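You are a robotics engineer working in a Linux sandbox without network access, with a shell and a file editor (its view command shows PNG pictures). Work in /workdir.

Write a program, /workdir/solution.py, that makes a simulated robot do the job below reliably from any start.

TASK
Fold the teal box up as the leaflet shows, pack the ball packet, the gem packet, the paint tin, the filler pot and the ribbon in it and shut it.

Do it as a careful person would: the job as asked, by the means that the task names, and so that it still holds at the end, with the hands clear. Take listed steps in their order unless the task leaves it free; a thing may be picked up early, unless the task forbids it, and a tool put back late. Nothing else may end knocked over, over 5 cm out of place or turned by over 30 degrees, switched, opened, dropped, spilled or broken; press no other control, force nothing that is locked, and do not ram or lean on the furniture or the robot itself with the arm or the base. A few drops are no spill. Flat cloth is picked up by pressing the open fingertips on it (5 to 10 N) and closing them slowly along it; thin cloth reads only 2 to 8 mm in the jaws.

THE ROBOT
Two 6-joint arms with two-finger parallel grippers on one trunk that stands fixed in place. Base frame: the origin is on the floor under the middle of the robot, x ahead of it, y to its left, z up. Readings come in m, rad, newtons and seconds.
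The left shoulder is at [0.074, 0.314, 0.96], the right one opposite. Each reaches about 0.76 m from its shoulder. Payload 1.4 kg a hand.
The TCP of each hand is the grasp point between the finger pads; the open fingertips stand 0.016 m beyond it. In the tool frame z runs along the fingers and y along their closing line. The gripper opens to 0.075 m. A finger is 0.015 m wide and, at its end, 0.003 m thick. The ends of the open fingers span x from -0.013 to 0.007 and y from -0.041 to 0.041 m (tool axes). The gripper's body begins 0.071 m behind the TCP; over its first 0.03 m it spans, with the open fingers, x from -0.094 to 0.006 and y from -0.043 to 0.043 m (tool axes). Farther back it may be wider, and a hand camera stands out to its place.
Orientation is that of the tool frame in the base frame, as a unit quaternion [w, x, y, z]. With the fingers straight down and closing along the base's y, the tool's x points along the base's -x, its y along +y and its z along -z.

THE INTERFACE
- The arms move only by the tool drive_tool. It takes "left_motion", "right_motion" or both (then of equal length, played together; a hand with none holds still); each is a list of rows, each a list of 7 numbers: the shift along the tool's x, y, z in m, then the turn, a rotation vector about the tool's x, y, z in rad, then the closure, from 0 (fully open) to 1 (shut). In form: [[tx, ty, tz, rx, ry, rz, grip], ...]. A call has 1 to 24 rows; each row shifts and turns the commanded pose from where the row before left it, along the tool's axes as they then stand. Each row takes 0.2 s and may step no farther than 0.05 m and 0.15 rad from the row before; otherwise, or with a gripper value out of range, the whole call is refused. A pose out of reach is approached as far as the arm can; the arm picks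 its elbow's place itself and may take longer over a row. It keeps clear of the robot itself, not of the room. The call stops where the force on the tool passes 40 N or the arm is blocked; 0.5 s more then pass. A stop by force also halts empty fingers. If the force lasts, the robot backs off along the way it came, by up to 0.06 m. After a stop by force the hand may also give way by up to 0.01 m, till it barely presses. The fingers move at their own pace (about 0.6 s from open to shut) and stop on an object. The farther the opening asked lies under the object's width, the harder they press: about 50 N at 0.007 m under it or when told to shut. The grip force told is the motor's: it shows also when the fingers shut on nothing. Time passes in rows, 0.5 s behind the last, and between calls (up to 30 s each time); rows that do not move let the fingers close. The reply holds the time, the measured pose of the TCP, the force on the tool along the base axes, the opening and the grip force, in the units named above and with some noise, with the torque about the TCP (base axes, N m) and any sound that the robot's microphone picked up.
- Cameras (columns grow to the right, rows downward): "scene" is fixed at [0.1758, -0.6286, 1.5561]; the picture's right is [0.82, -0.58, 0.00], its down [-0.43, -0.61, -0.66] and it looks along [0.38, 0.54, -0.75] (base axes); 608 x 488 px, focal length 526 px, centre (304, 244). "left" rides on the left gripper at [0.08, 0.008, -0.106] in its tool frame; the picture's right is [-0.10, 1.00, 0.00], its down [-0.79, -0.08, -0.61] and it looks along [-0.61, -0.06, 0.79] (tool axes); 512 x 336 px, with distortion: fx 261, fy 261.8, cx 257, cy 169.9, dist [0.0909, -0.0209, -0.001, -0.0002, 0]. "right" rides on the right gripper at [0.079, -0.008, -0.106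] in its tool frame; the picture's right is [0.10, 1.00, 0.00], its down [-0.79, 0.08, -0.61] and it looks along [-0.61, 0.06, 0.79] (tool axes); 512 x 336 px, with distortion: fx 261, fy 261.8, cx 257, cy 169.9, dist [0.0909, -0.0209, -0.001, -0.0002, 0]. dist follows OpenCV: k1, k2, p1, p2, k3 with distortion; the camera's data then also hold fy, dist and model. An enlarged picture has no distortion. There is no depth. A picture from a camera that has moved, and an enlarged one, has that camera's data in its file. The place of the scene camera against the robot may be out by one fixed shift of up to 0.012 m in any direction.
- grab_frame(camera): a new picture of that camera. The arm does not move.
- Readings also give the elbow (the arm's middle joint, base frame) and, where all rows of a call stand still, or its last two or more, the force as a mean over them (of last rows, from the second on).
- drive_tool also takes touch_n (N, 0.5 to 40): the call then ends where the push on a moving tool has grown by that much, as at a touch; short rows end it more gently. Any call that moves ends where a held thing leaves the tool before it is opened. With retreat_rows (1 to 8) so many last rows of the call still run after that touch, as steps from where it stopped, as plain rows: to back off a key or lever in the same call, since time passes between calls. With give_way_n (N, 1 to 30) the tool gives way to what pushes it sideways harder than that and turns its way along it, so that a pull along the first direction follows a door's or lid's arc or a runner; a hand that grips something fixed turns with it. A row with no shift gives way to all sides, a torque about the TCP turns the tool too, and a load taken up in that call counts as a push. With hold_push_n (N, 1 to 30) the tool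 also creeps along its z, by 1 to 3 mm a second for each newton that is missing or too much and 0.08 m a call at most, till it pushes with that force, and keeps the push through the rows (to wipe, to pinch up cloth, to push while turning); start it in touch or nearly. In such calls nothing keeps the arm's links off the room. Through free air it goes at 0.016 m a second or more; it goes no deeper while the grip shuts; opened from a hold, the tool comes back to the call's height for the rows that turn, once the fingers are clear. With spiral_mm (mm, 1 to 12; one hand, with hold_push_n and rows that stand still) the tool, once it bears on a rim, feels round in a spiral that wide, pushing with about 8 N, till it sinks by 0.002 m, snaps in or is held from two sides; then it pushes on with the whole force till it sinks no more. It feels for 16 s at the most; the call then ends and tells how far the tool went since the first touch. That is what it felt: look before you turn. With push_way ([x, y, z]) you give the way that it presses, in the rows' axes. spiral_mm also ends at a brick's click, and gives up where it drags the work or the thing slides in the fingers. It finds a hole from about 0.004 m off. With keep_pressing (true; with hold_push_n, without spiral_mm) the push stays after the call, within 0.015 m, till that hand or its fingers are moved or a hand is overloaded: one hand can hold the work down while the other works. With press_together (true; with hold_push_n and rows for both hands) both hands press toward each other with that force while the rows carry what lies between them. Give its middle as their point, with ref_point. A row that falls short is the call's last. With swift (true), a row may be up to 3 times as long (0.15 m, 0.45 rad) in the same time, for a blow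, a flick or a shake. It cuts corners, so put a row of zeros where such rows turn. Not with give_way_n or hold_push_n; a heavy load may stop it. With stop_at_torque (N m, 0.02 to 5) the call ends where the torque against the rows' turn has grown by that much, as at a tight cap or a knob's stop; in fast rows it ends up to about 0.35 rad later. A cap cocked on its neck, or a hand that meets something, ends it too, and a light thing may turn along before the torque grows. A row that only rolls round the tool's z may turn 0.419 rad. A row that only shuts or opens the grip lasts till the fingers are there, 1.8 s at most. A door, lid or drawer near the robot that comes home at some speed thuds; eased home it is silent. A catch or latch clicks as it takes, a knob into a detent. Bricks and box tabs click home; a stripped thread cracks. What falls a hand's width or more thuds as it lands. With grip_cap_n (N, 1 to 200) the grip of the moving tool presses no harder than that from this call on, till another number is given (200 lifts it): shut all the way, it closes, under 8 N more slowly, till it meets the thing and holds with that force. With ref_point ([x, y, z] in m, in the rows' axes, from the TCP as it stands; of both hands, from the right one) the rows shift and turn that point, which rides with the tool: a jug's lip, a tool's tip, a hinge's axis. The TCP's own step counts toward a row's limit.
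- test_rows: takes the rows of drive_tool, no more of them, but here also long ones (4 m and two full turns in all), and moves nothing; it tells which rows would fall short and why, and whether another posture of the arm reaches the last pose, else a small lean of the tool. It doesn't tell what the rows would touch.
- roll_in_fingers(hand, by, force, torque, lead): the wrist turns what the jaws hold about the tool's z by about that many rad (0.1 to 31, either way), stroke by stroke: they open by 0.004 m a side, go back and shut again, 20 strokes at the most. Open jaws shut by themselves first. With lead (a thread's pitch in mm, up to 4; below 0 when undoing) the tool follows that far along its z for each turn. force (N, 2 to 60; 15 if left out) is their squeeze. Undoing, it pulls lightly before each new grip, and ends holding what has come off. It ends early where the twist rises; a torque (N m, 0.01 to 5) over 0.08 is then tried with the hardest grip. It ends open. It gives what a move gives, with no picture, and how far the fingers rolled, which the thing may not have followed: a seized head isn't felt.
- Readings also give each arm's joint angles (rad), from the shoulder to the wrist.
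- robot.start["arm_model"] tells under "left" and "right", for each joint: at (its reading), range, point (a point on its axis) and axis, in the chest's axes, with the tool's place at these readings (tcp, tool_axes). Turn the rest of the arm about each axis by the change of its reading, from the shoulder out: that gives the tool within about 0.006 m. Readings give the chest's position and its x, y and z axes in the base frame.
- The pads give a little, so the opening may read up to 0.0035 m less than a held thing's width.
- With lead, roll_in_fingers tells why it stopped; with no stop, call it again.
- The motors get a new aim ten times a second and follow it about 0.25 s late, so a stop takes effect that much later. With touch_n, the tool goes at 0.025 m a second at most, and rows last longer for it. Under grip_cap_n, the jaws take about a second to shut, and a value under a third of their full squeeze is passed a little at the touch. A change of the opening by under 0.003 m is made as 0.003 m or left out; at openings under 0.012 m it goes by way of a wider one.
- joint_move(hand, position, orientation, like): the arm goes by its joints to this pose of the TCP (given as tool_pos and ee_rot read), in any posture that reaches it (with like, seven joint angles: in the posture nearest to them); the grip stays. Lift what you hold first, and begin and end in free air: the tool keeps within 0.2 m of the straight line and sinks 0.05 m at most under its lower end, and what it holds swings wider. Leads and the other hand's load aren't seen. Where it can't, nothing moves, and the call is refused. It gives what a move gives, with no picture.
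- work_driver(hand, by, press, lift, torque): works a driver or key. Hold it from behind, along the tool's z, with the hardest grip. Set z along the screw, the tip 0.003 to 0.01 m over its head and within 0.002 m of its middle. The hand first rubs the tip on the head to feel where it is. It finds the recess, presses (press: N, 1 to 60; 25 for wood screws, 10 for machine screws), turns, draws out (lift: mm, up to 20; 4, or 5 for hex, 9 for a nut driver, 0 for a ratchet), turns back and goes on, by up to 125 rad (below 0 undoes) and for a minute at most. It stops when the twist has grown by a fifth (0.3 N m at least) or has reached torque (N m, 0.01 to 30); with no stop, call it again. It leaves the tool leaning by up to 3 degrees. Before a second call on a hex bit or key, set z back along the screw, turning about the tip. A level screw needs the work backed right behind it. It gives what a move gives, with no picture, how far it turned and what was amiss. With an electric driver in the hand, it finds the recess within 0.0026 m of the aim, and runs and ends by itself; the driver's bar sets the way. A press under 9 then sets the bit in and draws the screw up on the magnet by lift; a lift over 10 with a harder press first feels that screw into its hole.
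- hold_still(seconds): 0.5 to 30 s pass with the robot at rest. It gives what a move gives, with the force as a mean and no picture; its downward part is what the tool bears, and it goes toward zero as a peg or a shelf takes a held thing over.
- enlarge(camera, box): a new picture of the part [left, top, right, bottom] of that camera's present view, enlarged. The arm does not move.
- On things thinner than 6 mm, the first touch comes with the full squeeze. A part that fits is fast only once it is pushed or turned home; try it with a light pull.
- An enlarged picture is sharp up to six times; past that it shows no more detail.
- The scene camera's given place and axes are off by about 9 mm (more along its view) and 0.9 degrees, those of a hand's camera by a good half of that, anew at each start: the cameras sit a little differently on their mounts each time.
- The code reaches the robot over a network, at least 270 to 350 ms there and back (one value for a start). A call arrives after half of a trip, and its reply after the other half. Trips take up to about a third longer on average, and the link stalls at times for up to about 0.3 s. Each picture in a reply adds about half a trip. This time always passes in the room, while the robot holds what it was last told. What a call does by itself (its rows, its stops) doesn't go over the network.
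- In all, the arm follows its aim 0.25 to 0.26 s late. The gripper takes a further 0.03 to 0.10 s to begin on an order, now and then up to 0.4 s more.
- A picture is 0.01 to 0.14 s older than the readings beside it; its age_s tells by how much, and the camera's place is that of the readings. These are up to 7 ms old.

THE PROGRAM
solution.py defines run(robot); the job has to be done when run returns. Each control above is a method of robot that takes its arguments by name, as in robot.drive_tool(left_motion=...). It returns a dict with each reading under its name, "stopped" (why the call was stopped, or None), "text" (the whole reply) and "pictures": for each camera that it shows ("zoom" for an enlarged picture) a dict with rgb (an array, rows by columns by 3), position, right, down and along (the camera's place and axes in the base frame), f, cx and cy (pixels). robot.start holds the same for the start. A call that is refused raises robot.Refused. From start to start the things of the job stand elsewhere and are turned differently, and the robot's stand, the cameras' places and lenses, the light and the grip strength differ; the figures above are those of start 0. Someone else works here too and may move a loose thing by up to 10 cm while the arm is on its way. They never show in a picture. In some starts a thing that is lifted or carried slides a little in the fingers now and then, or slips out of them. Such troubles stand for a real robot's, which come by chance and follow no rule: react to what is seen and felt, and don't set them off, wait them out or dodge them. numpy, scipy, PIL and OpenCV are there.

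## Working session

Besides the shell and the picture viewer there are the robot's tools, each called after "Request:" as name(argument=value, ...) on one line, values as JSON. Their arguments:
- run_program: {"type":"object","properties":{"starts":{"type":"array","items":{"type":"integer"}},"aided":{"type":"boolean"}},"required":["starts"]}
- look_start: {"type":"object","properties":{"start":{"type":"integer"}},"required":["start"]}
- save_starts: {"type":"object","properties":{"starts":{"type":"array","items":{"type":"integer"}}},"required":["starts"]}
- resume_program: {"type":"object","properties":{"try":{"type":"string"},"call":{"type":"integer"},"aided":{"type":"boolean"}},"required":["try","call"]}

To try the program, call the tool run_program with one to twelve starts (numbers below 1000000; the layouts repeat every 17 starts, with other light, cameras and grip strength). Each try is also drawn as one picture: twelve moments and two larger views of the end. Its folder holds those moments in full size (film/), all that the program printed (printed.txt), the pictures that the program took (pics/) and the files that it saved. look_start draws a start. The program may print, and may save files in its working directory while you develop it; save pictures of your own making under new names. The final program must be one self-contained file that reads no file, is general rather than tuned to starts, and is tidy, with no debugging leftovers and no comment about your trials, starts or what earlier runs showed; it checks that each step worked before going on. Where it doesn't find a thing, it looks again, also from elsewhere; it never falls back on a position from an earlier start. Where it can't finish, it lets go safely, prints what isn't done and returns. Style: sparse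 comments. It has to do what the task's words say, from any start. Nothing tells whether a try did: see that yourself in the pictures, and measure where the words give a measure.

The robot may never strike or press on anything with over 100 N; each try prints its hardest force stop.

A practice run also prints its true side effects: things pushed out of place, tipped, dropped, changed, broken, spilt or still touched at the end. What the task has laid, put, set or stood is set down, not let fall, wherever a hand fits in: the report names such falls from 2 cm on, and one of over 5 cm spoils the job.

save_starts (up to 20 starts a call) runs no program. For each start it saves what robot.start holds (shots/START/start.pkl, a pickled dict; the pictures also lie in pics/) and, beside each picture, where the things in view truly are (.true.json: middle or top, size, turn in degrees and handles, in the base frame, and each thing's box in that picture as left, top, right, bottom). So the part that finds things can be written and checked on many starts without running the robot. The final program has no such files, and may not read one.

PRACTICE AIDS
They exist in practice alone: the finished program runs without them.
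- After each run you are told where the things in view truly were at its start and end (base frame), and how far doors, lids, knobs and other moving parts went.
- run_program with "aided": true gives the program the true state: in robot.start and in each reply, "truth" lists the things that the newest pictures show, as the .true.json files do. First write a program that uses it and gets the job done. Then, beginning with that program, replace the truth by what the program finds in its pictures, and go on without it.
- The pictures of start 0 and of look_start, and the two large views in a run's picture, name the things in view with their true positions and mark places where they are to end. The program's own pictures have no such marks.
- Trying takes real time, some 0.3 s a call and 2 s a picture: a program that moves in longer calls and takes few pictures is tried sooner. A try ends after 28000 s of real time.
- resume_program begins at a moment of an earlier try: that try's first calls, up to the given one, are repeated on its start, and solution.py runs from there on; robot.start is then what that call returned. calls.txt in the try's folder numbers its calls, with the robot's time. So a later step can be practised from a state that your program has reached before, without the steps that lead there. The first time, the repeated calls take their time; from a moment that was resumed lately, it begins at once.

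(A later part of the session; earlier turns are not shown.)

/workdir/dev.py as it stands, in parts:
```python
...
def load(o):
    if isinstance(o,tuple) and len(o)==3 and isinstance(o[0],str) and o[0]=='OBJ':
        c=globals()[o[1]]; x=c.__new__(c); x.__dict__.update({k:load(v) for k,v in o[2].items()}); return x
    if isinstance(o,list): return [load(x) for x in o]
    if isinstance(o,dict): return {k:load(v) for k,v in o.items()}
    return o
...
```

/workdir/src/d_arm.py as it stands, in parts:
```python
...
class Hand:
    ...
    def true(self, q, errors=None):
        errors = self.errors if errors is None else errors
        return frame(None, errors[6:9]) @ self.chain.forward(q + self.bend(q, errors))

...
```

```bash
cd /workdir && cat src/a_kin.py glib.py /tmp/e.py; cat o.py lk.py cl.sh sub.py
```

```text
import itertools
import re

import cv2
import numpy as np
from scipy.optimize import least_squares
from scipy.spatial.transform import Rotation

X, Y, Z = np.eye(3)
RAD = np.pi / 180


def unit(v):
    v = np.asarray(v, float)
    return v / np.linalg.norm(v)


def rot(v):
    return cv2.Rodrigues(np.asarray(v, float))[0]


def rotvec(R):
    return Rotation.from_matrix(R).as_rotvec()


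def frame(R=None, p=(0, 0, 0)):
    T = np.eye(4)
    if R is not None:
        T[:3, :3] = R
    T[:3, 3] = p
    return T


def inv(T):
    return frame(T[:3, :3].T, -T[:3, :3].T @ T[:3, 3])


def apply(T, p):
    return np.asarray(p, float) @ T[:3, :3].T + T[:3, 3]


def about(point, v):
    R = rot(v)
    return frame(R, point - R @ point)


def blend(A, B, s):
    R = A[:3, :3] @ rot(s * rotvec(A[:3, :3].T @ B[:3, :3]))
    return frame(R, (1 - s) * A[:3, 3] + s * B[:3, 3])


def gap(A, B):
    return np.linalg.norm(A[:3, 3] - B[:3, 3]), np.linalg.norm(rotvec(A[:3, :3].T @ B[:3, :3]))


def aim(z, x):
    """Tool axes with the fingers along z and the camera side as near x as may be."""
    z = unit(z)
    x = unit(x - z * (z @ x))
    return np.column_stack([x, np.cross(z, x), z])


def heading(a):
    return np.array([np.cos(a), np.sin(a), 0.0])


def read_pose(reply, hand):
    w, x, y, z = reply[hand + "_ee_rot"]
    return frame(Rotation.from_quat([x, y, z, w]).as_matrix(), reply[hand + "_tool_pos"])


class Chain:
    """The six joints of one arm."""

    USED = [0, 1, 3, 4, 5, 6]
    MASSES = np.array([0, 1.4, 1.0, 0.47, 0.4, 0.7])

    def __init__(self, start, hand):
        model = start["arm_model"][hand]
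        chest = np.array(start["chest position"])
        self.at = np.array(model["at"])[self.USED]
        self.range = np.array(model["range"])[self.USED]
        self.point = np.array(model["point"])[self.USED] + chest
        self.axis = np.array([unit(a) for a in np.array(model["axis"])[self.USED]])
        axes = np.array(model["tool_axes"])
        self.tool = frame(aim(axes[2], axes[0]), np.array(model["tcp"]) + chest)
        p, a = self.point, self.axis
        wrist = p[5] + a[5] * ((p[4] - p[5]) @ a[5])
        self.wrist = apply(inv(self.tool), wrist)
        self.offset = np.linalg.norm((p[1] - p[0])[:2])
        self.links = [np.linalg.norm(v) for v in (p[2] - p[1], p[3] - p[2], wrist - p[3])]
        self.centres = [p[0], (p[1] + p[2]) / 2, (p[2] + p[3]) / 2, (p[3] + wrist) / 2, wrist,
                        apply(self.tool, [-0.04, 0, -0.09])]
        self.sign = np.array([a[0, 2], 1, 1, 1, -a[4] @ np.cross(a[1], unit(p[3] - wrist)),
                              a[5] @ self.tool[:3, 2]]).round()
        self.zero = np.zeros(6)
        self.zero = self.at - self.solve(self.tool)[0]
        self.range[2, 0] = self.zero[2] + 0.25

    def frames(self, q):
        T, out = np.eye(4), []
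        for point, axis, turn in zip(self.point, self.axis, q - self.at):
            T = T @ about(point, axis * turn)
            out.append(T)
        return out

    def forward(self, q):
        return self.frames(q)[-1] @ self.tool

    def axes(self, frames):
        return (np.array([apply(T, p) for T, p in zip(frames, self.point)]),
                np.array([T[:3, :3] @ a for T, a in zip(frames, self.axis)]))

    def torques(self, q, point, force):
        """What the joints have to give for a force at a point of the tool."""
        frames = self.frames(q)
        points, axes = self.axes(frames)
        return (axes * np.cross(apply(frames[-1] @ self.tool, point) - points, force)).sum(1)

    def weights(self, q):
        """What the joints have to give to carry the arm."""
        frames = self.frames(q)
        points, axes = self.axes(frames)
        centres = np.array([apply(T, c) for T, c in zip(frames, self.centres)])
        beyond = np.triu(np.ones((6, 6))) * self.MASSES
        return (axes * np.cross(beyond @ centres - beyond.sum(1)[:, None] * points, 9.81 * Z)).sum(1)

    def solve(self, T):
        """Joint angles, and where the elbow, the knuckle and the wrist then are."""
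        wrist = apply(T, self.wrist)
        d = wrist - self.point[0]
        swing = np.arctan2(d[1], d[0])
        radial = heading(swing)
        normal = np.cross(Z, radial)
        z = T[:3, 2]
        u = unit(z - normal * (z @ normal))
        l1, l2, l3 = self.links
        shoulder = np.r_[self.point[0, :2], self.point[1, 2]] + self.offset * radial
        knuckle = wrist - l3 * u
        r, h = (knuckle - shoulder) @ radial, (knuckle - shoulder)[2]
        c = (r * r + h * h - l1 * l1 - l2 * l2) / (2 * l1 * l2)
        bend = np.arccos(np.clip(c, -1, 1))
        rise = np.arctan2(h, r) + np.arctan2(l2 * np.sin(bend), l1 + l2 * np.cos(bend))
        pitch = rise - bend + np.pi / 2 - np.arctan2(u @ radial, -u[2])
        back = np.cross(normal, u)
        roll = np.arctan2(np.cross(back, T[:3, 0]) @ z, back @ T[:3, 0])
        q = self.zero + self.sign * [swing, -rise, bend, pitch, -np.arcsin(z @ normal), roll]
        elbow = shoulder + l1 * (np.cos(rise) * radial + np.sin(rise) * Z)
        return q, (elbow, knuckle, wrist)
exec(open('/workdir/lk.py').read().split("if __"+"name__")[0])
src=open('/workdir/dev.py').read(); exec(src[src.index('def load'):src.index('class Spy')])
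def picture(p):
    d=json.load(open(p[:-4]+'.json')); d['rgb']=cv2.imread(p)[:,:,::-1]; return d
def rundir(s): return sorted(glob.glob('/workdir/runs/'+s+'*'))[-1]
def job(s,k): 
    J=load(pickle.load(open(rundir(s)+'/state%d.pkl'%k,'rb'))[2]); J.left,J.right=J.hands; return J
exec(open('/workdir/tlib.py').read())
import inspect
np.set_printoptions(precision=2)
class R: pass
r=R(); r.start=pickle.load(open('shots/7/start.pkl','rb'))
def why(h,q):
    m=np.minimum(q-h.chain.range[:,0],h.chain.range[:,1]-q); e=h.room(q)
    if m.min()<=e+1e-9: i=m.argmin(); return 'J%d%s'%(i+1,'-' if q[i]<h.chain.range[i].mean() else '+')
    o=h.others; h.others=o+9*np.array([1,0,0,0]); e2=h.room(q); h.others=o
    return 'plate' if e2<=e+1e-9 else 'other'
class Dry(Job):
    log={}
    def play(s,hand,steps,cap=200):
        fr=[f for f in inspect.stack(0)[1:] if f.function not in('move','travel','go','grip','hover','carry','turn')][0]
        for q,w in steps:
            e=hand.room(q); k=(s.tag,hand.name[0],fr.function)
            if e<s.log.get(k,(9,))[0]: s.log[k]=(e,why(hand,q),fr.lineno)
        hand.told=hand.read=hand.chain.forward(steps[-1][0]); hand.opening=max(.002,steps[-1][1])
        for h,o in (s.hands,s.hands[::-1]): h.others=o.balls(o.read)
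    def wait(s,t): pass
    def anchor(s,h): pass
    def look(s,h):
        s.box=s.box.folded({k:{'ear':85,'ont':36,'ack':25,'ing':min(88,s.box.fold[k]+30),'lap':min(65,s.box.fold[k]+30)}.get(k[-3:],80) if k not in SIDES else 80 for k in s.unsure}); s.unsure={}; return True
    def ear(s,name,*a): s.tag=name; Job.ear(s,name,*a)
    def crease(s,name,*a): s.tag=name; Job.crease(s,name,*a)
    def press_home(s):
        try: Job.press_home(s)
        except Trouble: pass
def dry(a,b,steps=slice(3,8),lim=.04):
    j=Dry(r); j.log={}; j.box=Box(lying(*a),{'near':78,'far':78}); j.flat_spot=lambda s=0:a; j.tray_spot=lambda s=0:b; j.tag='park'; j.park(j.left); j.park(j.right)
    for n,f in j.steps()[steps]:
        j.tag=n; f()
    print(a,b,'; '.join('%s/%s/%s %.2f %s'%(k[0].replace('the ',''),k[1],k[2],v[0],v[1]) for k,v in j.log.items() if v[0]<lim))
    return j
if __name__=='__main__':
  for a,b in (((.41,-.17),(.40,-.03)),((.40,-.17),(.44,-.03)),((.38,-.17),(.385,-.03)),((.41,-.30),(.40,-.19)),((.41,-.24),(.40,-.12))): dry((*a,0),(*b,0))
import sys,glob,re
"""o.py RUN [from step] : compact log"""
for run in sorted(glob.glob('/workdir/runs/'+sys.argv[1]+'*')):
    k=int(sys.argv[2]) if len(sys.argv)>2 else 0; on=k==0; left=0; print('####',run[14:])
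    for l in open(run+'/out.txt'):
        l=l.rstrip(); m=re.match(r'== (\d+)',l)
        if m: on=int(m[1])>=k
        if not on or l.startswith(' cal'): continue
        if 'left the tool' in l: left+=1; continue
        l=re.sub(r' \(the readings are.*|; the commanded.*|approached as far as the arm can','',l).replace('stopped in ','').replace('the force on the tool passed its limit','FORCE')
        l=re.sub(r'T\(\S+ \S+ \S+\) (?=e)','',l).replace(' look ',' ')
        print(l[:170]+(' ~%d'%left if left else '')); left=0
"""lk.py run n1,n2,.. [k] [cols] : overlays of logged looks (refit with current code if env R=1)"""
import sys,os
exec(open('/workdir/tlib.py').read())
def looks(tag):
    return pickle.load(open(sorted(glob.glob('/workdir/runs/'+tag+'*'))[-1]+'/looks.pkl','rb'))
def mkview(l):
    p=dict(l['pic']); p['rgb']=cv2.imdecode(p['rgb'],1); v=View(p); v.pose=l['pose']; return v
if __name__=='__main__':
    L=looks(sys.argv[1]); ns=list(map(int,sys.argv[2].split(','))); k=float(sys.argv[3]) if len(sys.argv)>3 else 1.5; T=[]
    for l in L:
        if l['n'] in ns:
            v=mkview(l); b=Box(*l['fit'][:2])
            if os.environ.get('R'):
                f=find_box(Box(*l['box']),v,l['unsure'],*l['a'],**l['kw']); b=f.box; print(l['n'],f.count,round(f.share,2),f.good,{c:(round(b.fold[c]),f.shows(c)) for c in l['unsure'] or ()})
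            im=overlay(v,None if os.environ.get('N') else b,k); cv2.putText(im,str(l['n']),(20,30),0,.8,(255,255,255),2); T.append(im)
    sheet(T,int(sys.argv[4]) if len(sys.argv)>4 else 2)
#!/bin/bash
# cl.sh RUN a b hand names...
python3 /workdir/calls.py "$@" | sed "s/right front ear/nfe/;s/left front ear/ffe/;s/ wall//g;s/wall //g;s/'//g;s/  */ /g;s/drive //" | cut -c1-200
def sub(f,a,b):
    f='/workdir/'+(f if '.' in f else [x for x in __import__('glob').glob('src/'+f+'_*',root_dir='/workdir')][0])
    s=open(f).read(); assert s.count(a)>=1,(f,a); open(f,'w').write(s.replace(a,b))
```

```bash
cd /workdir; ls old; cat old/exp.py; cat old/dev_shut.py
```

```text
cal0.py
cal1.py
cal2.py
dev_cal.py
dev_ear.py
dev_front.py
dev_lid.py
dev_motion.py
dev_pinch.py
dev_shut.py
dev_start.py
exp.py
fit0.py
fitcol.py
lag.py
lag2.py
mkstart.py
ortho.py
outline.py
rect2.py
rectleaf.py
src1
src2
src_ctx7
stiff.py
@quiet
def run(robot):
    g=Rig(robot); g.snap('scene'); h='right'
    g.move(h,[tipT(aim(-Z,-X),np.array([.35,-.2,.93])),tipT(aim(-Z,-X),np.array([.40,-.33,.93]))],v=.2); g.snap('scene')
    g.T['teal box back wall']=dict(now=27); box=g.box(); B=box.pose
    G=tipT(aim(Y,-X),np.array([0,-.3024-.022,0]),[-.003,0,TIP])
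    def hand(f): return box.folded(dict(flap=f*RAD)).frames()['flap']@G
    T=hand(93); g.move(h,T@frame(None,[0,0,-.04]),grip=.6); g.move(h,T,fix=1); g.move(h,T,grip=1)
    g.move(h,[hand(f) for f in np.linspace(93,35,7)],v=.05); g.r=robot.hold_still(seconds=4); g.snap('scene'); allsay(g,'twisted',h)
    g.move(h,[hand(f) for f in np.linspace(35,65,4)],v=.05); T=hand(65); g.move(h,T,grip=.6); g.move(h,T@frame(None,[0,0,-.05])); g.snap('scene'); allsay(g,'free',h)
    g.T['teal box back wall']=dict(now=27)
    steady(g); g.snap('scene')
    box=g.box(); B=box.pose; a=box.fold['back']/RAD
    T=lid_hand(box,a,0,35,off=.015)
    g.move(h,[T@frame(None,[0,0,-.06])],grip=0,v=.25,w=1.2); g.move(h,T,v=.08,fix=1); allsay(g,'behind',h)
    for part in([(35,0,35),(45,0,35),(55,0,35),(65,0,35),(75,0,35),(88,0,35),(89,10,35),(89,20,35)],[(89,35,30,.025),(89,45,22,.03),(89,55,12,.032),(89,62,5,.035)]):
        g.move(h,[lid_hand(box,*p) for p in part],v=.08,fix=1); allsay(g,str(part[-1]),h)
    for p in [(62,0,70,.032),(63,-4,85,.028),(65,-6,100,.026),(68,-8,112,.025),(73,-8,114,.024),(77,-10,112,.02)]:
        T,w=tuck_hand(box,*p); g.move(h,[T]*2,grip=1-w/.075,v=.04,fix=2); g.zoom(apply(B,[0,0.04,.04]),.12); allsay(g,str(p)+'%.3f'%w,h)
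    if g.seen['lid']<75.5: return
    for p in [(89,79,-5,.052),(89,81,10,.052),(89,86,15,.052),(90,90,15,.052),(90,92,15,.052)]:
        g.move(h,lid_hand(box,*p),grip=0,v=.04,fix=1); g.zoom(apply(B,[0,0.04,.04]),.12); allsay(g,str(p),h)
    g.r=g.robot.hold_still(seconds=15)
    g.move(h,frame(None,Z*.09)@g.want[h],v=.03); g.zoom(apply(B,[0,0,.08]),.18); allsay(g,'off',h)
    T=g.want['left']; g.move('left',T); g.move('left',T@frame(None,[0,0,-.05]))
    for i in range(2): g.r=g.robot.hold_still(seconds=20); g.zoom(apply(B,[0,0,.08]),.18); allsay(g,'later',h)
def lid_hand(box,a,b,t,depth=.022,off=0,w=.075):
    B=box.pose; F=box.folded(dict(back=a*RAD,lid=b*RAD)).frames()['lid']
    R=B[:3,:3]@aim([0,np.sin(t*RAD),-np.cos(t*RAD)],-X); s=-np.sign(R[:,1]@B[:3,1])
    if a+b<90-t: p=apply(F,[0,-.3024-.001,-.0014])+depth*R[:,2]
    else: p=apply(F,[0,-.3024+depth,-.0014])
    return tipT(R,p+s*off*R[:,1],[-.003,s*w/2,TIP])
def steady(g,t=60,w=.012,press=10,x=-.045):
    h='left'; B=g.box().pose
    def H(y,z): return side_hand(B,x,y,z,t,w,'B')
    g.move(h,H(.13,.11),grip=1-w/.075,v=.25,w=1.2); g.move(h,H(.10,.051),fix=2)
    g.move(h,H(.087,.051),v=.03,fix=1); allsay(g,'touch',h)
    g.move(h,H(.087,.042),v=.03); g.move(h,H(.087,.044),F=-press*Z); allsay(g,'steady',h); g.zoom(apply(B,[0,.08,.04]),.1)
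def tuck_hand(box,b,t,phi,lever=.024,x=.01):
    B=box.pose; F=box.folded(dict(back=89*RAD,lid=b*RAD,flap=phi*RAD)).frames()
    R=B[:3,:3]@aim([0,np.sin(t*RAD),-np.cos(t*RAD)],-X); s=-np.sign(R[:,1]@B[:3,1])
    a=apply(F['flap'],[x,-.3024-lever,-.0014]); n=F['lid'][:3,2]; p=apply(F['lid'],[x,-.25,-.0014]); d=s*R[:,1]
    w=((p-a)@n)/(d@n)
    return tipT(R,a+d*w,[-.003,s*w/2,TIP]),w
def shut(g):
    h='right'; box=g.box(); B=box.pose; a=box.fold['back']/RAD
    T=lid_hand(box,a,0,35,off=.015)
    g.move(h,[T@frame(None,[0,0,-.06])],grip=0,v=.25,w=1.2); g.move(h,T,v=.08,fix=1); allsay(g,'behind',h)
    for part in([(35,0,35),(45,0,35),(55,0,35),(65,0,35),(75,0,35),(88,0,35),(89,10,35),(89,20,35)],[(89,35,25,.03),(89,45,12,.035),(89,55,0,.04)]):
        g.move(h,[lid_hand(box,*p) for p in part],v=.08); allsay(g,str(part[-1]),h)
    for p in [(62,0,95),(66,-3,108),(71,-6,114),(75,-8,114),(79,-8,110)]:
        T,w=tuck_hand(box,*p); g.move(h,[T]*2,grip=1-w/.075,v=.04,fix=2); g.zoom(apply(B,[0,0.04,.04]),.12); allsay(g,str(p)+'%.3f'%w,h)
    if g.seen['lid']<75.5: return
    T=lid_hand(box,89,80,15,.065); g.move(h,T,grip=0,v=.04); allsay(g,'80',h)
    for part,F in(([(89,85,15,.06)],0),([(90,90,15,.06)],2),([(90,90,15,.06)]*2,8),([(90,90,15,.06)]*2,20)):
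        g.move(h,[lid_hand(box,*p) for p in part],v=.05,F=-F*Z); g.zoom(apply(B,[0,0.04,.04]),.12); allsay(g,str(part[-1]),h)
    g.r=g.robot.hold_still(seconds=8)
    T=lid_hand(box,90,90,15,.06); g.move(h,T); g.move(h,frame(None,Z*.09)@T); g.zoom(apply(B,[0,0,.08]),.18); allsay(g,'off',h)
    T=g.want['left']; g.move('left',T); g.move('left',T@frame(None,[0,0,-.05]))
    g.r=g.robot.hold_still(seconds=20); g.zoom(apply(B,[0,0,.08]),.18); allsay(g,'later',h)
```

```bash
cd /workdir && cat tlib.py calls.py; ls runs | tail -30; ls shots/0 shots/0/pics; python3 - <<'E'
import json,glob
for f in sorted(glob.glob('shots/0/pics/*scene*.true.json')):
    d=json.load(open(f))
    for t in (d if isinstance(d,list) else d.get('things',d)):
        if not t['name'].startswith('teal box'): print(t)
E
```

```text
import pickle,sys,glob,time,json
for f in sorted(glob.glob('/workdir/src/*.py')): exec(open(f).read())
np.set_printoptions(suppress=True,linewidth=200,precision=1)
def overlay(view,box,k=2,gamma=.7):
    im=cv2.resize((255*(view.rgb/255)**gamma).astype('u1'),None,fx=k,fy=k,interpolation=cv2.INTER_CUBIC)
    if box is not None:
        r=Rim(box,view); off=r.offsets(view,2)
        for p,o in zip(r.uv,off): cv2.circle(im,tuple(((p+.5)*k).astype(int)),1,(255,255,0) if abs(o)<1.2 else (255,0,0),-1)
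    return im
def sheet(T,C=3,name='t'):
    H=max(t.shape[0] for t in T); W=max(t.shape[1] for t in T)
    T=[np.pad(t,((0,H-t.shape[0]),(0,W-t.shape[1]),(0,0))) for t in T]; C=min(C,len(T))
    while len(T)%C: T.append(T[0]*0)
    cv2.imwrite(f'/workdir/pics/{name}.png',np.vstack([np.hstack(T[i:i+C]) for i in range(0,len(T),C)])[:,:,::-1])
def shot_truth(s):
    T={}
    for f in glob.glob(f'/workdir/shots/{s}/pics/*.true.json'):
        d=json.load(open(f))
        for t in (d if isinstance(d,list) else d['things']): T[t['name']]=t
    return T
import sys
exec(open('/workdir/tlib.py').read())
run=sorted(glob.glob('/workdir/runs/'+sys.argv[1]+'*'))[-1]; a,b=map(int,sys.argv[2:4]); h=sys.argv[4] if len(sys.argv)>4 else 'right'; names=sys.argv[5:]
C=pickle.load(open(run+'/calls.pkl','rb'))
for n,name,kw,r in C:
    if a<=n<=b and h+'_tool_pos' in r and (name!='drive_tool' or h+'_motion' in kw):
        T=read_pose(r,h); t={x['name']:x for x in r.get('truth',[])}; bx=t.get('teal box',{})
        rows=kw.get(h+'_motion',[])
        print(n,name[:5],len(rows),'ask %.1f'%(75*(1-rows[-1][6])) if rows else '','w %.1f %.0fN'%(r[h+'_gripper_width']*1e3,r[h+'_gripper_force']),apply(T,TIP)*1e3,'z',(T[:3,2]*100).round().astype(int),'F',np.round(r[h+'_ft_force']).astype(int),bx.get('centre'),bx.get('tilt') or '',{k[9:]:x['now'] for k,x in t.items() if 'now' in x and (k[9:] in names if names else abs(x['now'])>2)})
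051_start7
052_start7
053_start7
054_start0
054_start7
055_start0
055_start12
055_start3
055_start5
056_start12
056_start3
056_start5
056_start7
057_start7
058_start12
058_start3
058_start5
059_start12
060_start3
061_start5
062_start12
063_start12
064_start12
065_start12
066_start12
067_start12
068_start12
068_start3
068_start5
068_start7
shots/0:
pics
start.pkl

shots/0/pics:
000_left.json
000_left.png
000_left.true.json
000_right.json
000_right.png
000_right.true.json
000_scene.json
000_scene.png
000_scene.true.json
{'name': 'ball packet', 'centre': [0.526, 0.318, 0.758], 'size': [0.058, 0.04, 0.021], 'yaw': 34.0, 'tilt': 0, 'foot_top_z': [0.748, 0.769], 'box': [184, 138, 211, 163]}
{'name': 'gem packet', 'centre': [0.605, 0.275, 0.757], 'size': [0.046, 0.034, 0.018], 'yaw': 34.0, 'tilt': 0, 'foot_top_z': [0.748, 0.766], 'box': [225, 139, 246, 159]}
{'name': 'paint tin', 'centre': [0.586, 0.161, 0.758], 'size': [0.045, 0.045, 0.021], 'yaw': 34.0, 'tilt': 0, 'foot_top_z': [0.748, 0.769], 'box': [243, 168, 264, 188]}
{'name': 'filler pot', 'centre': [0.652, 0.206, 0.758], 'size': [0.048, 0.048, 0.021], 'yaw': 34.0, 'tilt': 0, 'foot_top_z': [0.748, 0.769], 'box': [257, 146, 278, 166]}
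{'name': 'ribbon', 'centre': [0.539, 0.23, 0.757], 'size': [0.044, 0.044, 0.018], 'yaw': 34.0, 'tilt': 0, 'foot_top_z': [0.748, 0.766], 'box': [211, 161, 231, 179]}
```

```bash
cd /workdir && python3 o.py 068_start3 | cut -c1-150 | head -90; cat /tmp/q.py
```

```text
#### 068_start3
== 0 finding the box #0 t=0
edge 0.20750000000000005 [0.4, -0.26, 0.0] [0.375, -0.185, 0.0]
== 1 the side walls #32 t=67
  ! #46 row 7 (right hand): the arm was blocked (hand on something outside)
Trouble with the side walls: row 7 (right hand): the arm was blocked (hand on something outside)
 #55 r n133 0.99 e(9 -7 -0.3 z-0.6) far 5/6
 #72 r n95 0.97 e(8 -10 -0.4 z-0.3) far 22/22
 #93 r n87 0.97 e(8 -10 -0.3 z0.4) far 80/79 ~2
 #127 r n157 0.91 e(10 -10 -0.2 z-1.5) near 18/20
Trouble with the side walls: the card isn't in the fingers ~1
 #147 r n102 0.98 e(9 -9 -0.2 z-0.1) near 37/36
 #166 r n102 0.97 e(8 -9 -1.0 z-0.3) near 75/74
== 2 gauging the left arm #179 t=348
== 3 the ears #194 t=393
 #213 r n120 0.90 e(6 -9 -1.2 z1.2) far 80/80 fbe 90/88
 #227 r n195 0.96 e(7 -8 -1.1 z0.1) near 74/74 nbe 88/88
 #241 r n114 0.93 e(5 -7 -0.8 z0.2) far 79/80 ffe 82/81
 #264 r n128 0.98 UNSHOWN e(7 -6 -0.7 z0.0) near 75/74 nfe 59/58
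 #266 r n234 0.92 e(8 -5 -0.6 z-1.0) near 74/74 nfe 66/58
 #278 r n122 0.92 UNSHOWN e(7 -5 -0.8 z0.5) near 74/74 nfe 64/64
 #280 r n263 0.89 e(8 -4 -0.7 z-0.8) near 74/74 nfe 66/64
 #292 r n181 0.90 T(0.276 -0.282 -60 tilt1) e(7 -6 -0.9 z1.1) near 74/74 nfe 80/79
== 4 the front wall #294 t=638
 #329 l n148 0.94 UNSHOWN e(13 -13 -0.5 z-0.1) front 42/38 top 1/6 nfe 79/84
 #330 s n284 0.97 e(8 -8 -0.5 z-0.0) front 36/38 top 1/6 nfe 79/84
 #331 s n285 0.97 e(8 -8 -0.5 z-0.1) front 36/38 top 1/6 nfe 79/84
Trouble with the front wall: the box can't be made out
 #339 r n143 0.95 UNSHOWN e(9 -9 -0.1 z-0.8) front 41/38 top 1/6
 #342 r n100 0.89 e(8 -8 -0.2 z-0.2) front 41/38 top 1/6
 #366 l n154 0.92 e(12 -9 -0.2 z0.8) front 44/40 top 1/7 nfe 80/86
== 5 the wall's top #366 t=788
 #386 r n116 0.95 e(7 -7 -0.4 z-0.5) front 36/36 top 56/55
== 6 the inner wall #386 t=836
  #407 down 7 0.7912052461440947 T(0.368 -0.181 0 tilt1) front 91 top 64 inner 43 near 89 nfe 99 nbe 88 far 92 ffe 114 fbe 87
  #408 down 14 0.7925784420127 T(0.368 -0.181 0 tilt1) front 91 top 64 inner 44 near 89 nfe 95 nbe 88 far 92 ffe 113 fbe 87
  #409 down 21 0.7933003818558256 T(0.368 -0.181 0 tilt1) front 91 top 62 inner 48 near 89 nfe 94 nbe 88 far 92 ffe 112 fbe 87
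  #410 down 28 0.7932443713093266 T(0.368 -0.181 0 tilt1) front 91 top 60 inner 53 near 89 nfe 95 nbe 88 far 92 ffe 110 fbe 87
  ! #422 heard: click, click ~3
  #426 roll_over T(0.367 -0.183 -1 tilt1) front 90 top 80 inner 99 near 89 nfe 90 nbe 88 far 89 ffe 90 fbe 87
== 7 the back wall #434 t=923
  ! #443 row 24 (right hand): the arm was blocked
Trouble with the back wall: row 24 (right hand): the arm was blocked
 #451 r n149 0.78 e(10 -5 -0.8 z-0.7) back 17/19 lid 1/-2
  ! #457 row 24 (right hand): the arm was blocked
Trouble with the back wall: row 24 (right hand): the arm was blocked
== 8 the wings and the flap #463 t=987
 #474 r n188 0.83 e(9 -8 -1.0 z-0.1) back 18/?
 #491 r n169 0.82 e(8 -7 -0.9 z0.0) back 21/? fw -1/0
 #508 r n180 0.85 e(8 -7 -0.9 z-0.1) front 93/90 back 21/? fw -2/0
  ! #518 row 11 (right hand): the arm was blocked (hand on something outside)
Trouble with the wings and the flap: row 11 (right hand): the arm was blocked (hand on something outside)
 #538 r n160 0.82 e(9 -8 -0.3 z-0.2) front 93/90 back 21/? fw 7/8
 #555 r n166 0.77 UNSHOWN e(8 -6 -1.2 z-1.4) back 0/? fw -3/14
 #557 r n155 0.99 UNSHOWN e(8 -7 -1.2 z-1.2) back -0/? fw 8/14
 #559 r n190 0.83 UNSHOWN e(8 -6 -1.1 z-1.1) back -1/? fw 26/?
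 #561 r n197 0.99 e(4 -7 -0.8 z1.3) back -0/0 fw 12/?
 #584 r n82 0.90 e(9 -9 -0.9 z0.4) back 1/3 fw 79/80 ~1
  ! #598 row 7 (right hand): the arm was blocked (hand on something outside)
Trouble with the wings and the flap: row 7 (right hand): the arm was blocked (hand on something outside)
 #609 r n94 0.96 UNSHOWN e(8 -5 0.0 z-0.1) front 93/90 back 0/0 fw 64/?
 #611 r n138 0.96 e(8 -7 -0.4 z-0.9) back -0/0 fw 90/91
 #651 r n132 0.98 e(9 -9 -0.6 z-0.6) back -1/0 nw 11/15
 #668 r n113 0.96 e(10 -9 -0.7 z-0.7) back -1/0 nw 25/29
 #695 r n101 0.96 e(10 -9 -0.7 z-0.8) back -0/2 nw 79/79 ~5
 #713 r n98 0.97 e(10 -11 -0.6 z-0.7) back 1/? nw 90/91
 #731 r n161 0.93 e(8 -10 -0.6 z-0.6) back 1/? flap 0/0
 #748 r n135 0.92 e(8 -10 -0.9 z-0.6) back 2/? flap 19/19
 #771 r n123 0.92 e(10 -10 -1.3 z-1.4) back 7/? flap 41/40 ~3
 #790 r n138 0.88 e(8 -9 -1.1 z-1.1) back 5/? flap 63/63
== end #793 t=1671 T(0.355 -0.180 4) front 90 top 81 inner 98 flap 62 near 90 nfe 90 nbe 87 nw 91 far 89 ffe 90 fbe 86
exec(open('/workdir/glib.py').read())
J=job(sys.argv[1],int(sys.argv[2])); h=J.right
C=pickle.load(open(rundir(sys.argv[1])+'/calls.pkl','rb'))
a,b=map(int,sys.argv[3:5]); T=None
for n,name,kw,r in C:
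    if a<=n<=b and 'right_tool_pos' in r:
        R=read_pose(r,'right')
        if T is None: T=R
        elif 'right_motion' in kw:
            for row in kw['right_motion']: T=T@frame(rot(np.array(row[3:6])),row[:3])
        q=h.chain.solve(R)[0]; qc=h.chain.solve(T)[0]
        print(n,np.round(q/RAD,1),'lead',np.round((qc-q)/RAD,1),'gap %.3f %.2f'%gap(R,T),np.round(r['right_ft_force']),np.round(r['right_wrist_torque'],2).tolist())
print(h.chain.range.T/RAD)
```

```bash
cd /workdir && grep -h "reach" runs/06*/out.txt runs/05[5-9]*/out.txt | cut -c1-260 | sort | uniq | head -20; python3 o.py 068_start5 6| cut -c1-150 | head -30;python3 o.py 068_start7 6| cut -c1-150 | head -24; python3 o.py 068_start12 6| cut -c1-150 | head -24
```

```text
  ! #227 right hand out of reach, approached as far as the arm can: row 4 (row 4: the arm would meet the other arm; short by 0.003 m and 0.07 rad)
  ! #254 right hand out of reach, approached as far as the arm can: row 4 (row 4: the arm would meet the other arm; short by 0.004 m and 0.07 rad)
  ! #263 right hand out of reach, approached as far as the arm can: row 6 (row 6: the arm would meet the other arm; short by 0.007 m and 0.0 rad)
  ! #266 right hand out of reach, approached as far as the arm can: row 2 (row 2: the arm would meet the other arm; short by 0.011 m and 0.0 rad)
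  ! #268 right hand out of reach, approached as far as the arm can: row 8 (row 8: the arm would meet the other arm; short by 0.007 m and 0.035 rad)
  ! #282 right hand out of reach, approached as far as the arm can: row 6 (row 6: the arm would meet the other arm; short by 0.005 m and 0.087 rad)
  ! #284 right hand out of reach, approached as far as the arm can: row 19 (row 19: the arm would meet the other arm; short by 0.008 m and 0.017 rad)
  ! #287 right hand out of reach, approached as far as the arm can: row 6 (row 6: the arm would meet the other arm; short by 0.012 m and 0.0 rad)
  ! #288 right hand out of reach, approached as far as the arm can: row 1 (row 1: the arm would meet the other arm; short by 0.006 m and 0.017 rad)
  ! #291 right hand out of reach, approached as far as the arm can: row 1 (row 1: the arm would meet the other arm; short by 0.011 m and 0.0 rad)
  ! #303 right hand out of reach, approached as far as the arm can: row 4 (row 4: the arm would meet the other arm; short by 0.004 m and 0.07 rad)
  ! #310 right hand out of reach, approached as far as the arm can: row 5 (row 5: the arm would meet the other arm; short by 0.004 m and 0.07 rad)
  ! #311 left hand out of reach, approached as far as the arm can: row 1 (row 1: the arm would meet the other arm; short by 0.007 m and 0.017 rad)
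  ! #313 left hand out of reach, approached as far as the arm can: row 1 (row 1: the arm can't take that pose from this posture; short by 0.0 m and 0.07 rad)
  ! #314 right hand out of reach, approached as far as the arm can: row 1 (row 1: the arm would meet the other arm; short by 0.012 m and 0.0 rad)
  ! #331 right hand out of reach, approached as far as the arm can: row 5 (row 5: the arm would meet the other arm; short by 0.003 m and 0.052 rad)
  ! #342 left hand out of reach, approached as far as the arm can: row 1 (row 1: the arm would meet the other arm; short by 0.01 m and 0.017 rad)
  ! #344 right hand out of reach, approached as far as the arm can: row 1 (row 1: the arm would meet the other arm; short by 0.011 m and 0.0 rad)
  ! #359 right hand out of reach, approached as far as the arm can: row 5 (row 5: the arm would meet the other arm; short by 0.003 m and 0.07 rad)
  ! #369 left hand out of reach, approached as far as the arm can: row 1 (row 1: the arm would meet the other arm; short by 0.005 m and 0.0 rad)
#### 068_start5
== 6 the inner wall #446 t=976
  #466 down 7 0.7824291247584965 T(0.375 -0.043 -1) front 90 top 64 inner 51 near 89 nfe 92 nbe 87 far 92 ffe 107 fbe 88
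  #467 down 14 0.7814485461384495 T(0.375 -0.043 -1) front 91 top 62 inner 55 near 89 nfe 94 nbe 87 far 92 ffe 106 fbe 88
  #468 down 21 0.7451027411208976 T(0.375 -0.042 0) front 89 top 94 inner 61 near 90 nfe 90 nbe 87 far 90 ffe 90 fbe 88
  #481 dragged 14 28 T(0.377 -0.044 0) front 90 top 80 inner 100 near 89 nfe 90 nbe 87 far 89 ffe 90 fbe 88 ~2
  ! #482 heard: click, click
  #482 dragged 18 36 T(0.377 -0.044 0) front 90 top 80 inner 100 near 89 nfe 90 nbe 87 far 89 ffe 90 fbe 88
  #485 roll_over T(0.377 -0.045 0) front 90 top 80 inner 99 near 89 nfe 90 nbe 87 far 89 ffe 90 fbe 88
== 7 the back wall #493 t=1064
 #511 r n67 0.89 UNSHOWN e(18 -3 -0.5 z-0.0) back 0/30
 #513 r n160 0.93 e(15 -4 -0.6 z-0.4) back 29/30
== 8 the wings and the flap #513 t=1104
 #541 r n162 0.88 UNSHOWN e(14 -1 0.0 z-0.2) back 0/? fw -9/1
 #543 r n164 0.93 UNSHOWN e(13 -2 -0.5 z0.0) back -1/0 fw 5/1
 #545 r n211 0.86 UNSHOWN e(13 -1 -0.1 z-0.8) back -0/0 fw -0/?
 #547 r n191 0.95 e(11 -3 -0.2 z1.1) back -0/0 fw -1/?
 #566 r n124 0.77 e(16 -6 -0.1 z0.4) back 0/0 fw -1/0
 #582 r n113 0.74 UNSHOWN e(14 -5 -1.0 z-0.6) back 0/0 fw 3/13
 #584 r n143 0.88 UNSHOWN e(13 -4 -0.6 z-0.3) back -0/0 fw 10/13
 #586 r n168 0.79 UNSHOWN e(12 -1 -0.6 z-0.8) back 0/0 fw 12/13
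 #588 r n170 1.00 e(10 -3 -0.5 z1.4) back 0/0 fw 11/13
 #607 r n110 0.80 e(16 -6 -0.6 z0.2) back 1/0 fw 29/30
 #628 r n100 0.81 e(15 -6 0.1 z0.5) back 1/1 fw 79/80 ~2
 #645 r n108 0.63 e(14 -6 0.0 z-0.3) back 1/0 fw 92/92
 #662 r n119 0.92 e(15 -5 -0.3 z0.4) back -1/0 nw 0/2
 #677 r n126 0.95 e(14 -5 0.4 z0.3) back -1/0 nw 1/1
 #692 r n126 0.88 e(14 -4 0.4 z0.1) back -1/0 nw 2/1
 #709 r n124 0.91 e(13 -3 0.1 z0.5) back -1/0 nw 2/1
 #725 r n109 0.92 e(14 -4 0.6 z0.5) back -1/0 nw 0/1
#### 068_start7
== 6 the inner wall #333 t=722
  #353 down 7 0.7816819599718986 T(0.386 -0.022 0) front 91 top 52 inner 64 near 89 nfe 99 nbe 87 far 92 ffe 109
  #354 down 14 0.7808937365930968 T(0.386 -0.022 0) front 91 top 51 inner 68 near 89 nfe 97 nbe 87 far 92 ffe 107
  #355 down 21 0.7453509631370973 T(0.386 -0.022 0) front 89 top 92 inner 69 near 89 nfe 90 nbe 87 far 89 ffe 90
  ! #370 heard: click, click ~4
  #370 dragged 14 28 T(0.391 -0.023 0) front 90 top 81 inner 99 near 89 nfe 90 nbe 87 far 89 ffe 90
  #373 roll_over T(0.390 -0.023 0) front 90 top 81 inner 98 near 89 nfe 90 nbe 87 ffe 90 fbe 87
== 7 the back wall #381 t=809
 #385 r n50 0.93 BAD e(4 -9 -0.3 z0.0)
 #401 r n50 0.93 BAD e(4 -7 -0.4 z-0.0) back 0/30
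 #404 r n155 0.91 e(3 -11 -0.7 z0.2) back 29/30
== 8 the wings and the flap #404 t=865
 #434 r n160 0.90 UNSHOWN e(1 -8 -1.0 z0.3) back 0/? fw -10/0
 #436 r n153 0.91 UNSHOWN e(1 -9 -1.4 z0.2) back -2/? fw 8/?
 #438 r n223 0.91 UNSHOWN e(1 -8 -1.1 z-0.2) back -1/? fw 0/?
 #440 r n189 0.96 e(-1 -9 -1.2 z1.7) back -0/? fw -1/?
 #457 r n118 0.94 e(3 -13 -1.3 z1.4) back 0/? fw 9/10
 #474 r n123 0.90 e(3 -13 -1.1 z0.7) back 1/? fw 28/27
 #495 r n95 0.93 e(2 -11 -1.1 z1.0) back 1/? fw 79/79 ~1
 #512 r n173 0.95 e(3 -12 -0.6 z-0.1) back 1/? fw 92/93
 #531 r n98 0.84 UNSHOWN e(4 -10 -0.6 z-0.0) back -0/? nw -4/20
 #533 r n134 0.96 UNSHOWN e(3 -11 -0.8 z-0.4) back 0/? nw 14/20
 #535 r n182 0.77 e(2 -12 -0.9 z0.9) back 1/? nw 20/20
#### 068_start12
== 6 the inner wall #337 t=722
  #356 down 7 0.7796226662999268 T(0.408 -0.024 0) front 90 top 67 inner 50 near 89 nfe 91 nbe 88 far 92 ffe 104
  #357 down 14 0.7445610806482491 T(0.407 -0.024 0) front 89 top 93 inner 65 near 89 nfe 90 nbe 88 far 90 ffe 90
  #372 dragged 14 28 T(0.411 -0.023 1) front 90 top 76 inner 105 near 88 nfe 90 nbe 88 far 89 ffe 90 ~4
  #373 dragged 18 36 T(0.411 -0.023 1) front 90 top 78 inner 103 near 88 nfe 90 nbe 88 far 89 ffe 90
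  #376 roll_over T(0.412 -0.023 0) front 90 top 78 inner 101 near 89 nfe 90 nbe 88 ffe 90 fbe 87
 #384 r n99 0.82 UNSHOWN e(2 -7 -1.8 z0.9) front 72/90 top 51/78 inner 44/101 nfe 82/90
 #388 r n84 0.98 UNSHOWN e(-8 -5 -0.9 z-0.0) front 88/90 top 51/78 inner 72/101 near 81/89 nfe 81/90 far 80/89 ffe 82/90
 #390 r n129 0.93 UNSHOWN e(-5 -5 -0.9 z-0.8) front 89/90 top 51/78 inner 110/101 near 84/89 nfe 81/90 far 82/89 ffe 82/90
 #392 r n186 0.82 UNSHOWN e(1 -7 -1.1 z-0.4) front 89/90 top 51/78 inner 67/101 nfe 82/90 far 79/89 ffe 82/90
 #393 s n255 0.80 UNSHOWN e(-2 -6 -0.8 z0.8) front 90/90 top 51/78 inner 0/101 near 78/89 nfe 82/90 far 79/89 ffe 81/90
 #395 r n171 0.65 e(1 -7 -1.1 z-2.1) front 89/90 top 51/78 inner 40/101 near 82/89 nfe 81/90 ffe 82/90
  ! #422 heard: click, click
  #422 dragged 14 28 T(0.404 -0.027 1) front 90 top 82 inner 99 near 89 nfe 90 nbe 88 far 89 ffe 90
  ! #424 left hand out of reach, : row 1 (row 1: the arm can't take that pose from this posture; short by 0.0 m and 0.052 rad)
Trouble with the inner wall: the arm can't reach the pose
== 7 the back wall #433 t=914
 #436 r n53 0.98 BAD e(1 -3 -0.4 z0.0)
 #440 r n60 0.92 BAD e(2 -2 -0.4 z0.9)
 #457 r n71 0.89 UNSHOWN e(2 -2 0.1 z-0.0) back 0/30
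 #460 r n161 0.91 e(-1 -5 -0.1 z0.4) back 28/30
== 8 the wings and the flap #460 t=980
 #500 r n182 0.76 UNSHOWN e(-0 -3 -0.5 z0.6) back -0/? fw -4/0
```

```bash
cd /workdir && ls runs/068_start12 | head -30; grep -n "" runs/068_start12/calls.txt | sed -n 420,430p | cut -c1-300; ./cl.sh 068_start12 420 427 left "front wall"; grep -h "reach" runs/068_start12/out.txt runs/04*/printed.txt runs/03*/printed.txt 2>/dev/null| head -5
```

```text
calls.pkl
calls.txt
film
film.png
looks.pkl
out.txt
pics
printed.txt
solution.py
state1.pkl
state2.pkl
state3.pkl
state4.pkl
state5.pkl
state6.pkl
state7.pkl
state8.pkl
state9.pkl
420:420 882.8 s drive_tool
421:421 886.7 s hold_still
422:422 889.5 s drive_tool
423:423 891.4 s drive_tool
424:424 893.0 s drive_tool
425:425 894.1 s joint_move
426:426 895.3 s drive_tool
427:427 901.0 s drive_tool
428:428 903.6 s drive_tool
429:429 905.2 s drive_tool
430:430 910.8 s drive_tool
420 2 ask 5.0 w 8.9 26N [394.5 52. 757.8] z [ 1 -2 -100] F [ 1 -1 0] [0.403, -0.027, 0.742] {front: 90.1}
421 hold_ 0 w 8.9 26N [394.6 51.9 757.8] z [ 1 -2 -100] F [ 1 -2 1] [0.403, -0.027, 0.742] {front: 90.0}
422 10 ask 0.0 w 9.2 14N [393.9 52.7 743.5] z [ 1 -1 -100] F [ 0 -2 22] [0.404, -0.027, 0.742] {front: 90.3}
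423 5 ask 0.0 w 9.2 10N [393.5 52.8 746. ] z [ 1 -2 -100] F [-2 1 4] [0.404, -0.027, 0.742] {front: 90.0}
424 1 ask 40.0 w 40.2 0N [393.8 51.4 746.3] z [ 2 -2 -100] F [1 0 1] [0.404, -0.027, 0.742] {front: 89.5}
425 joint 0 w 40.2 0N [393.7 51.3 746.3] z [ 2 -2 -100] F [ 1 0 -1] [0.404, -0.027, 0.742] {front: 89.5}
426 1 ask 60.2 w 60.2 0N [393.7 51.3 746.3] z [ 2 -2 -100] F [0 0 0] [0.404, -0.027, 0.742] {front: 89.5}
427 24 ask 75.0 w 75.1 0N [379.5 394.7 927.4] z [ 2 0 -100] F [3 0 0] [0.404, -0.027, 0.742] {front: 89.5}
  ! #424 left hand out of reach, approached as far as the arm can: row 1 (row 1: the arm can't take that pose from this posture; short by 0.0 m and 0.052 rad)
Trouble with the inner wall: the arm can't reach the pose
```

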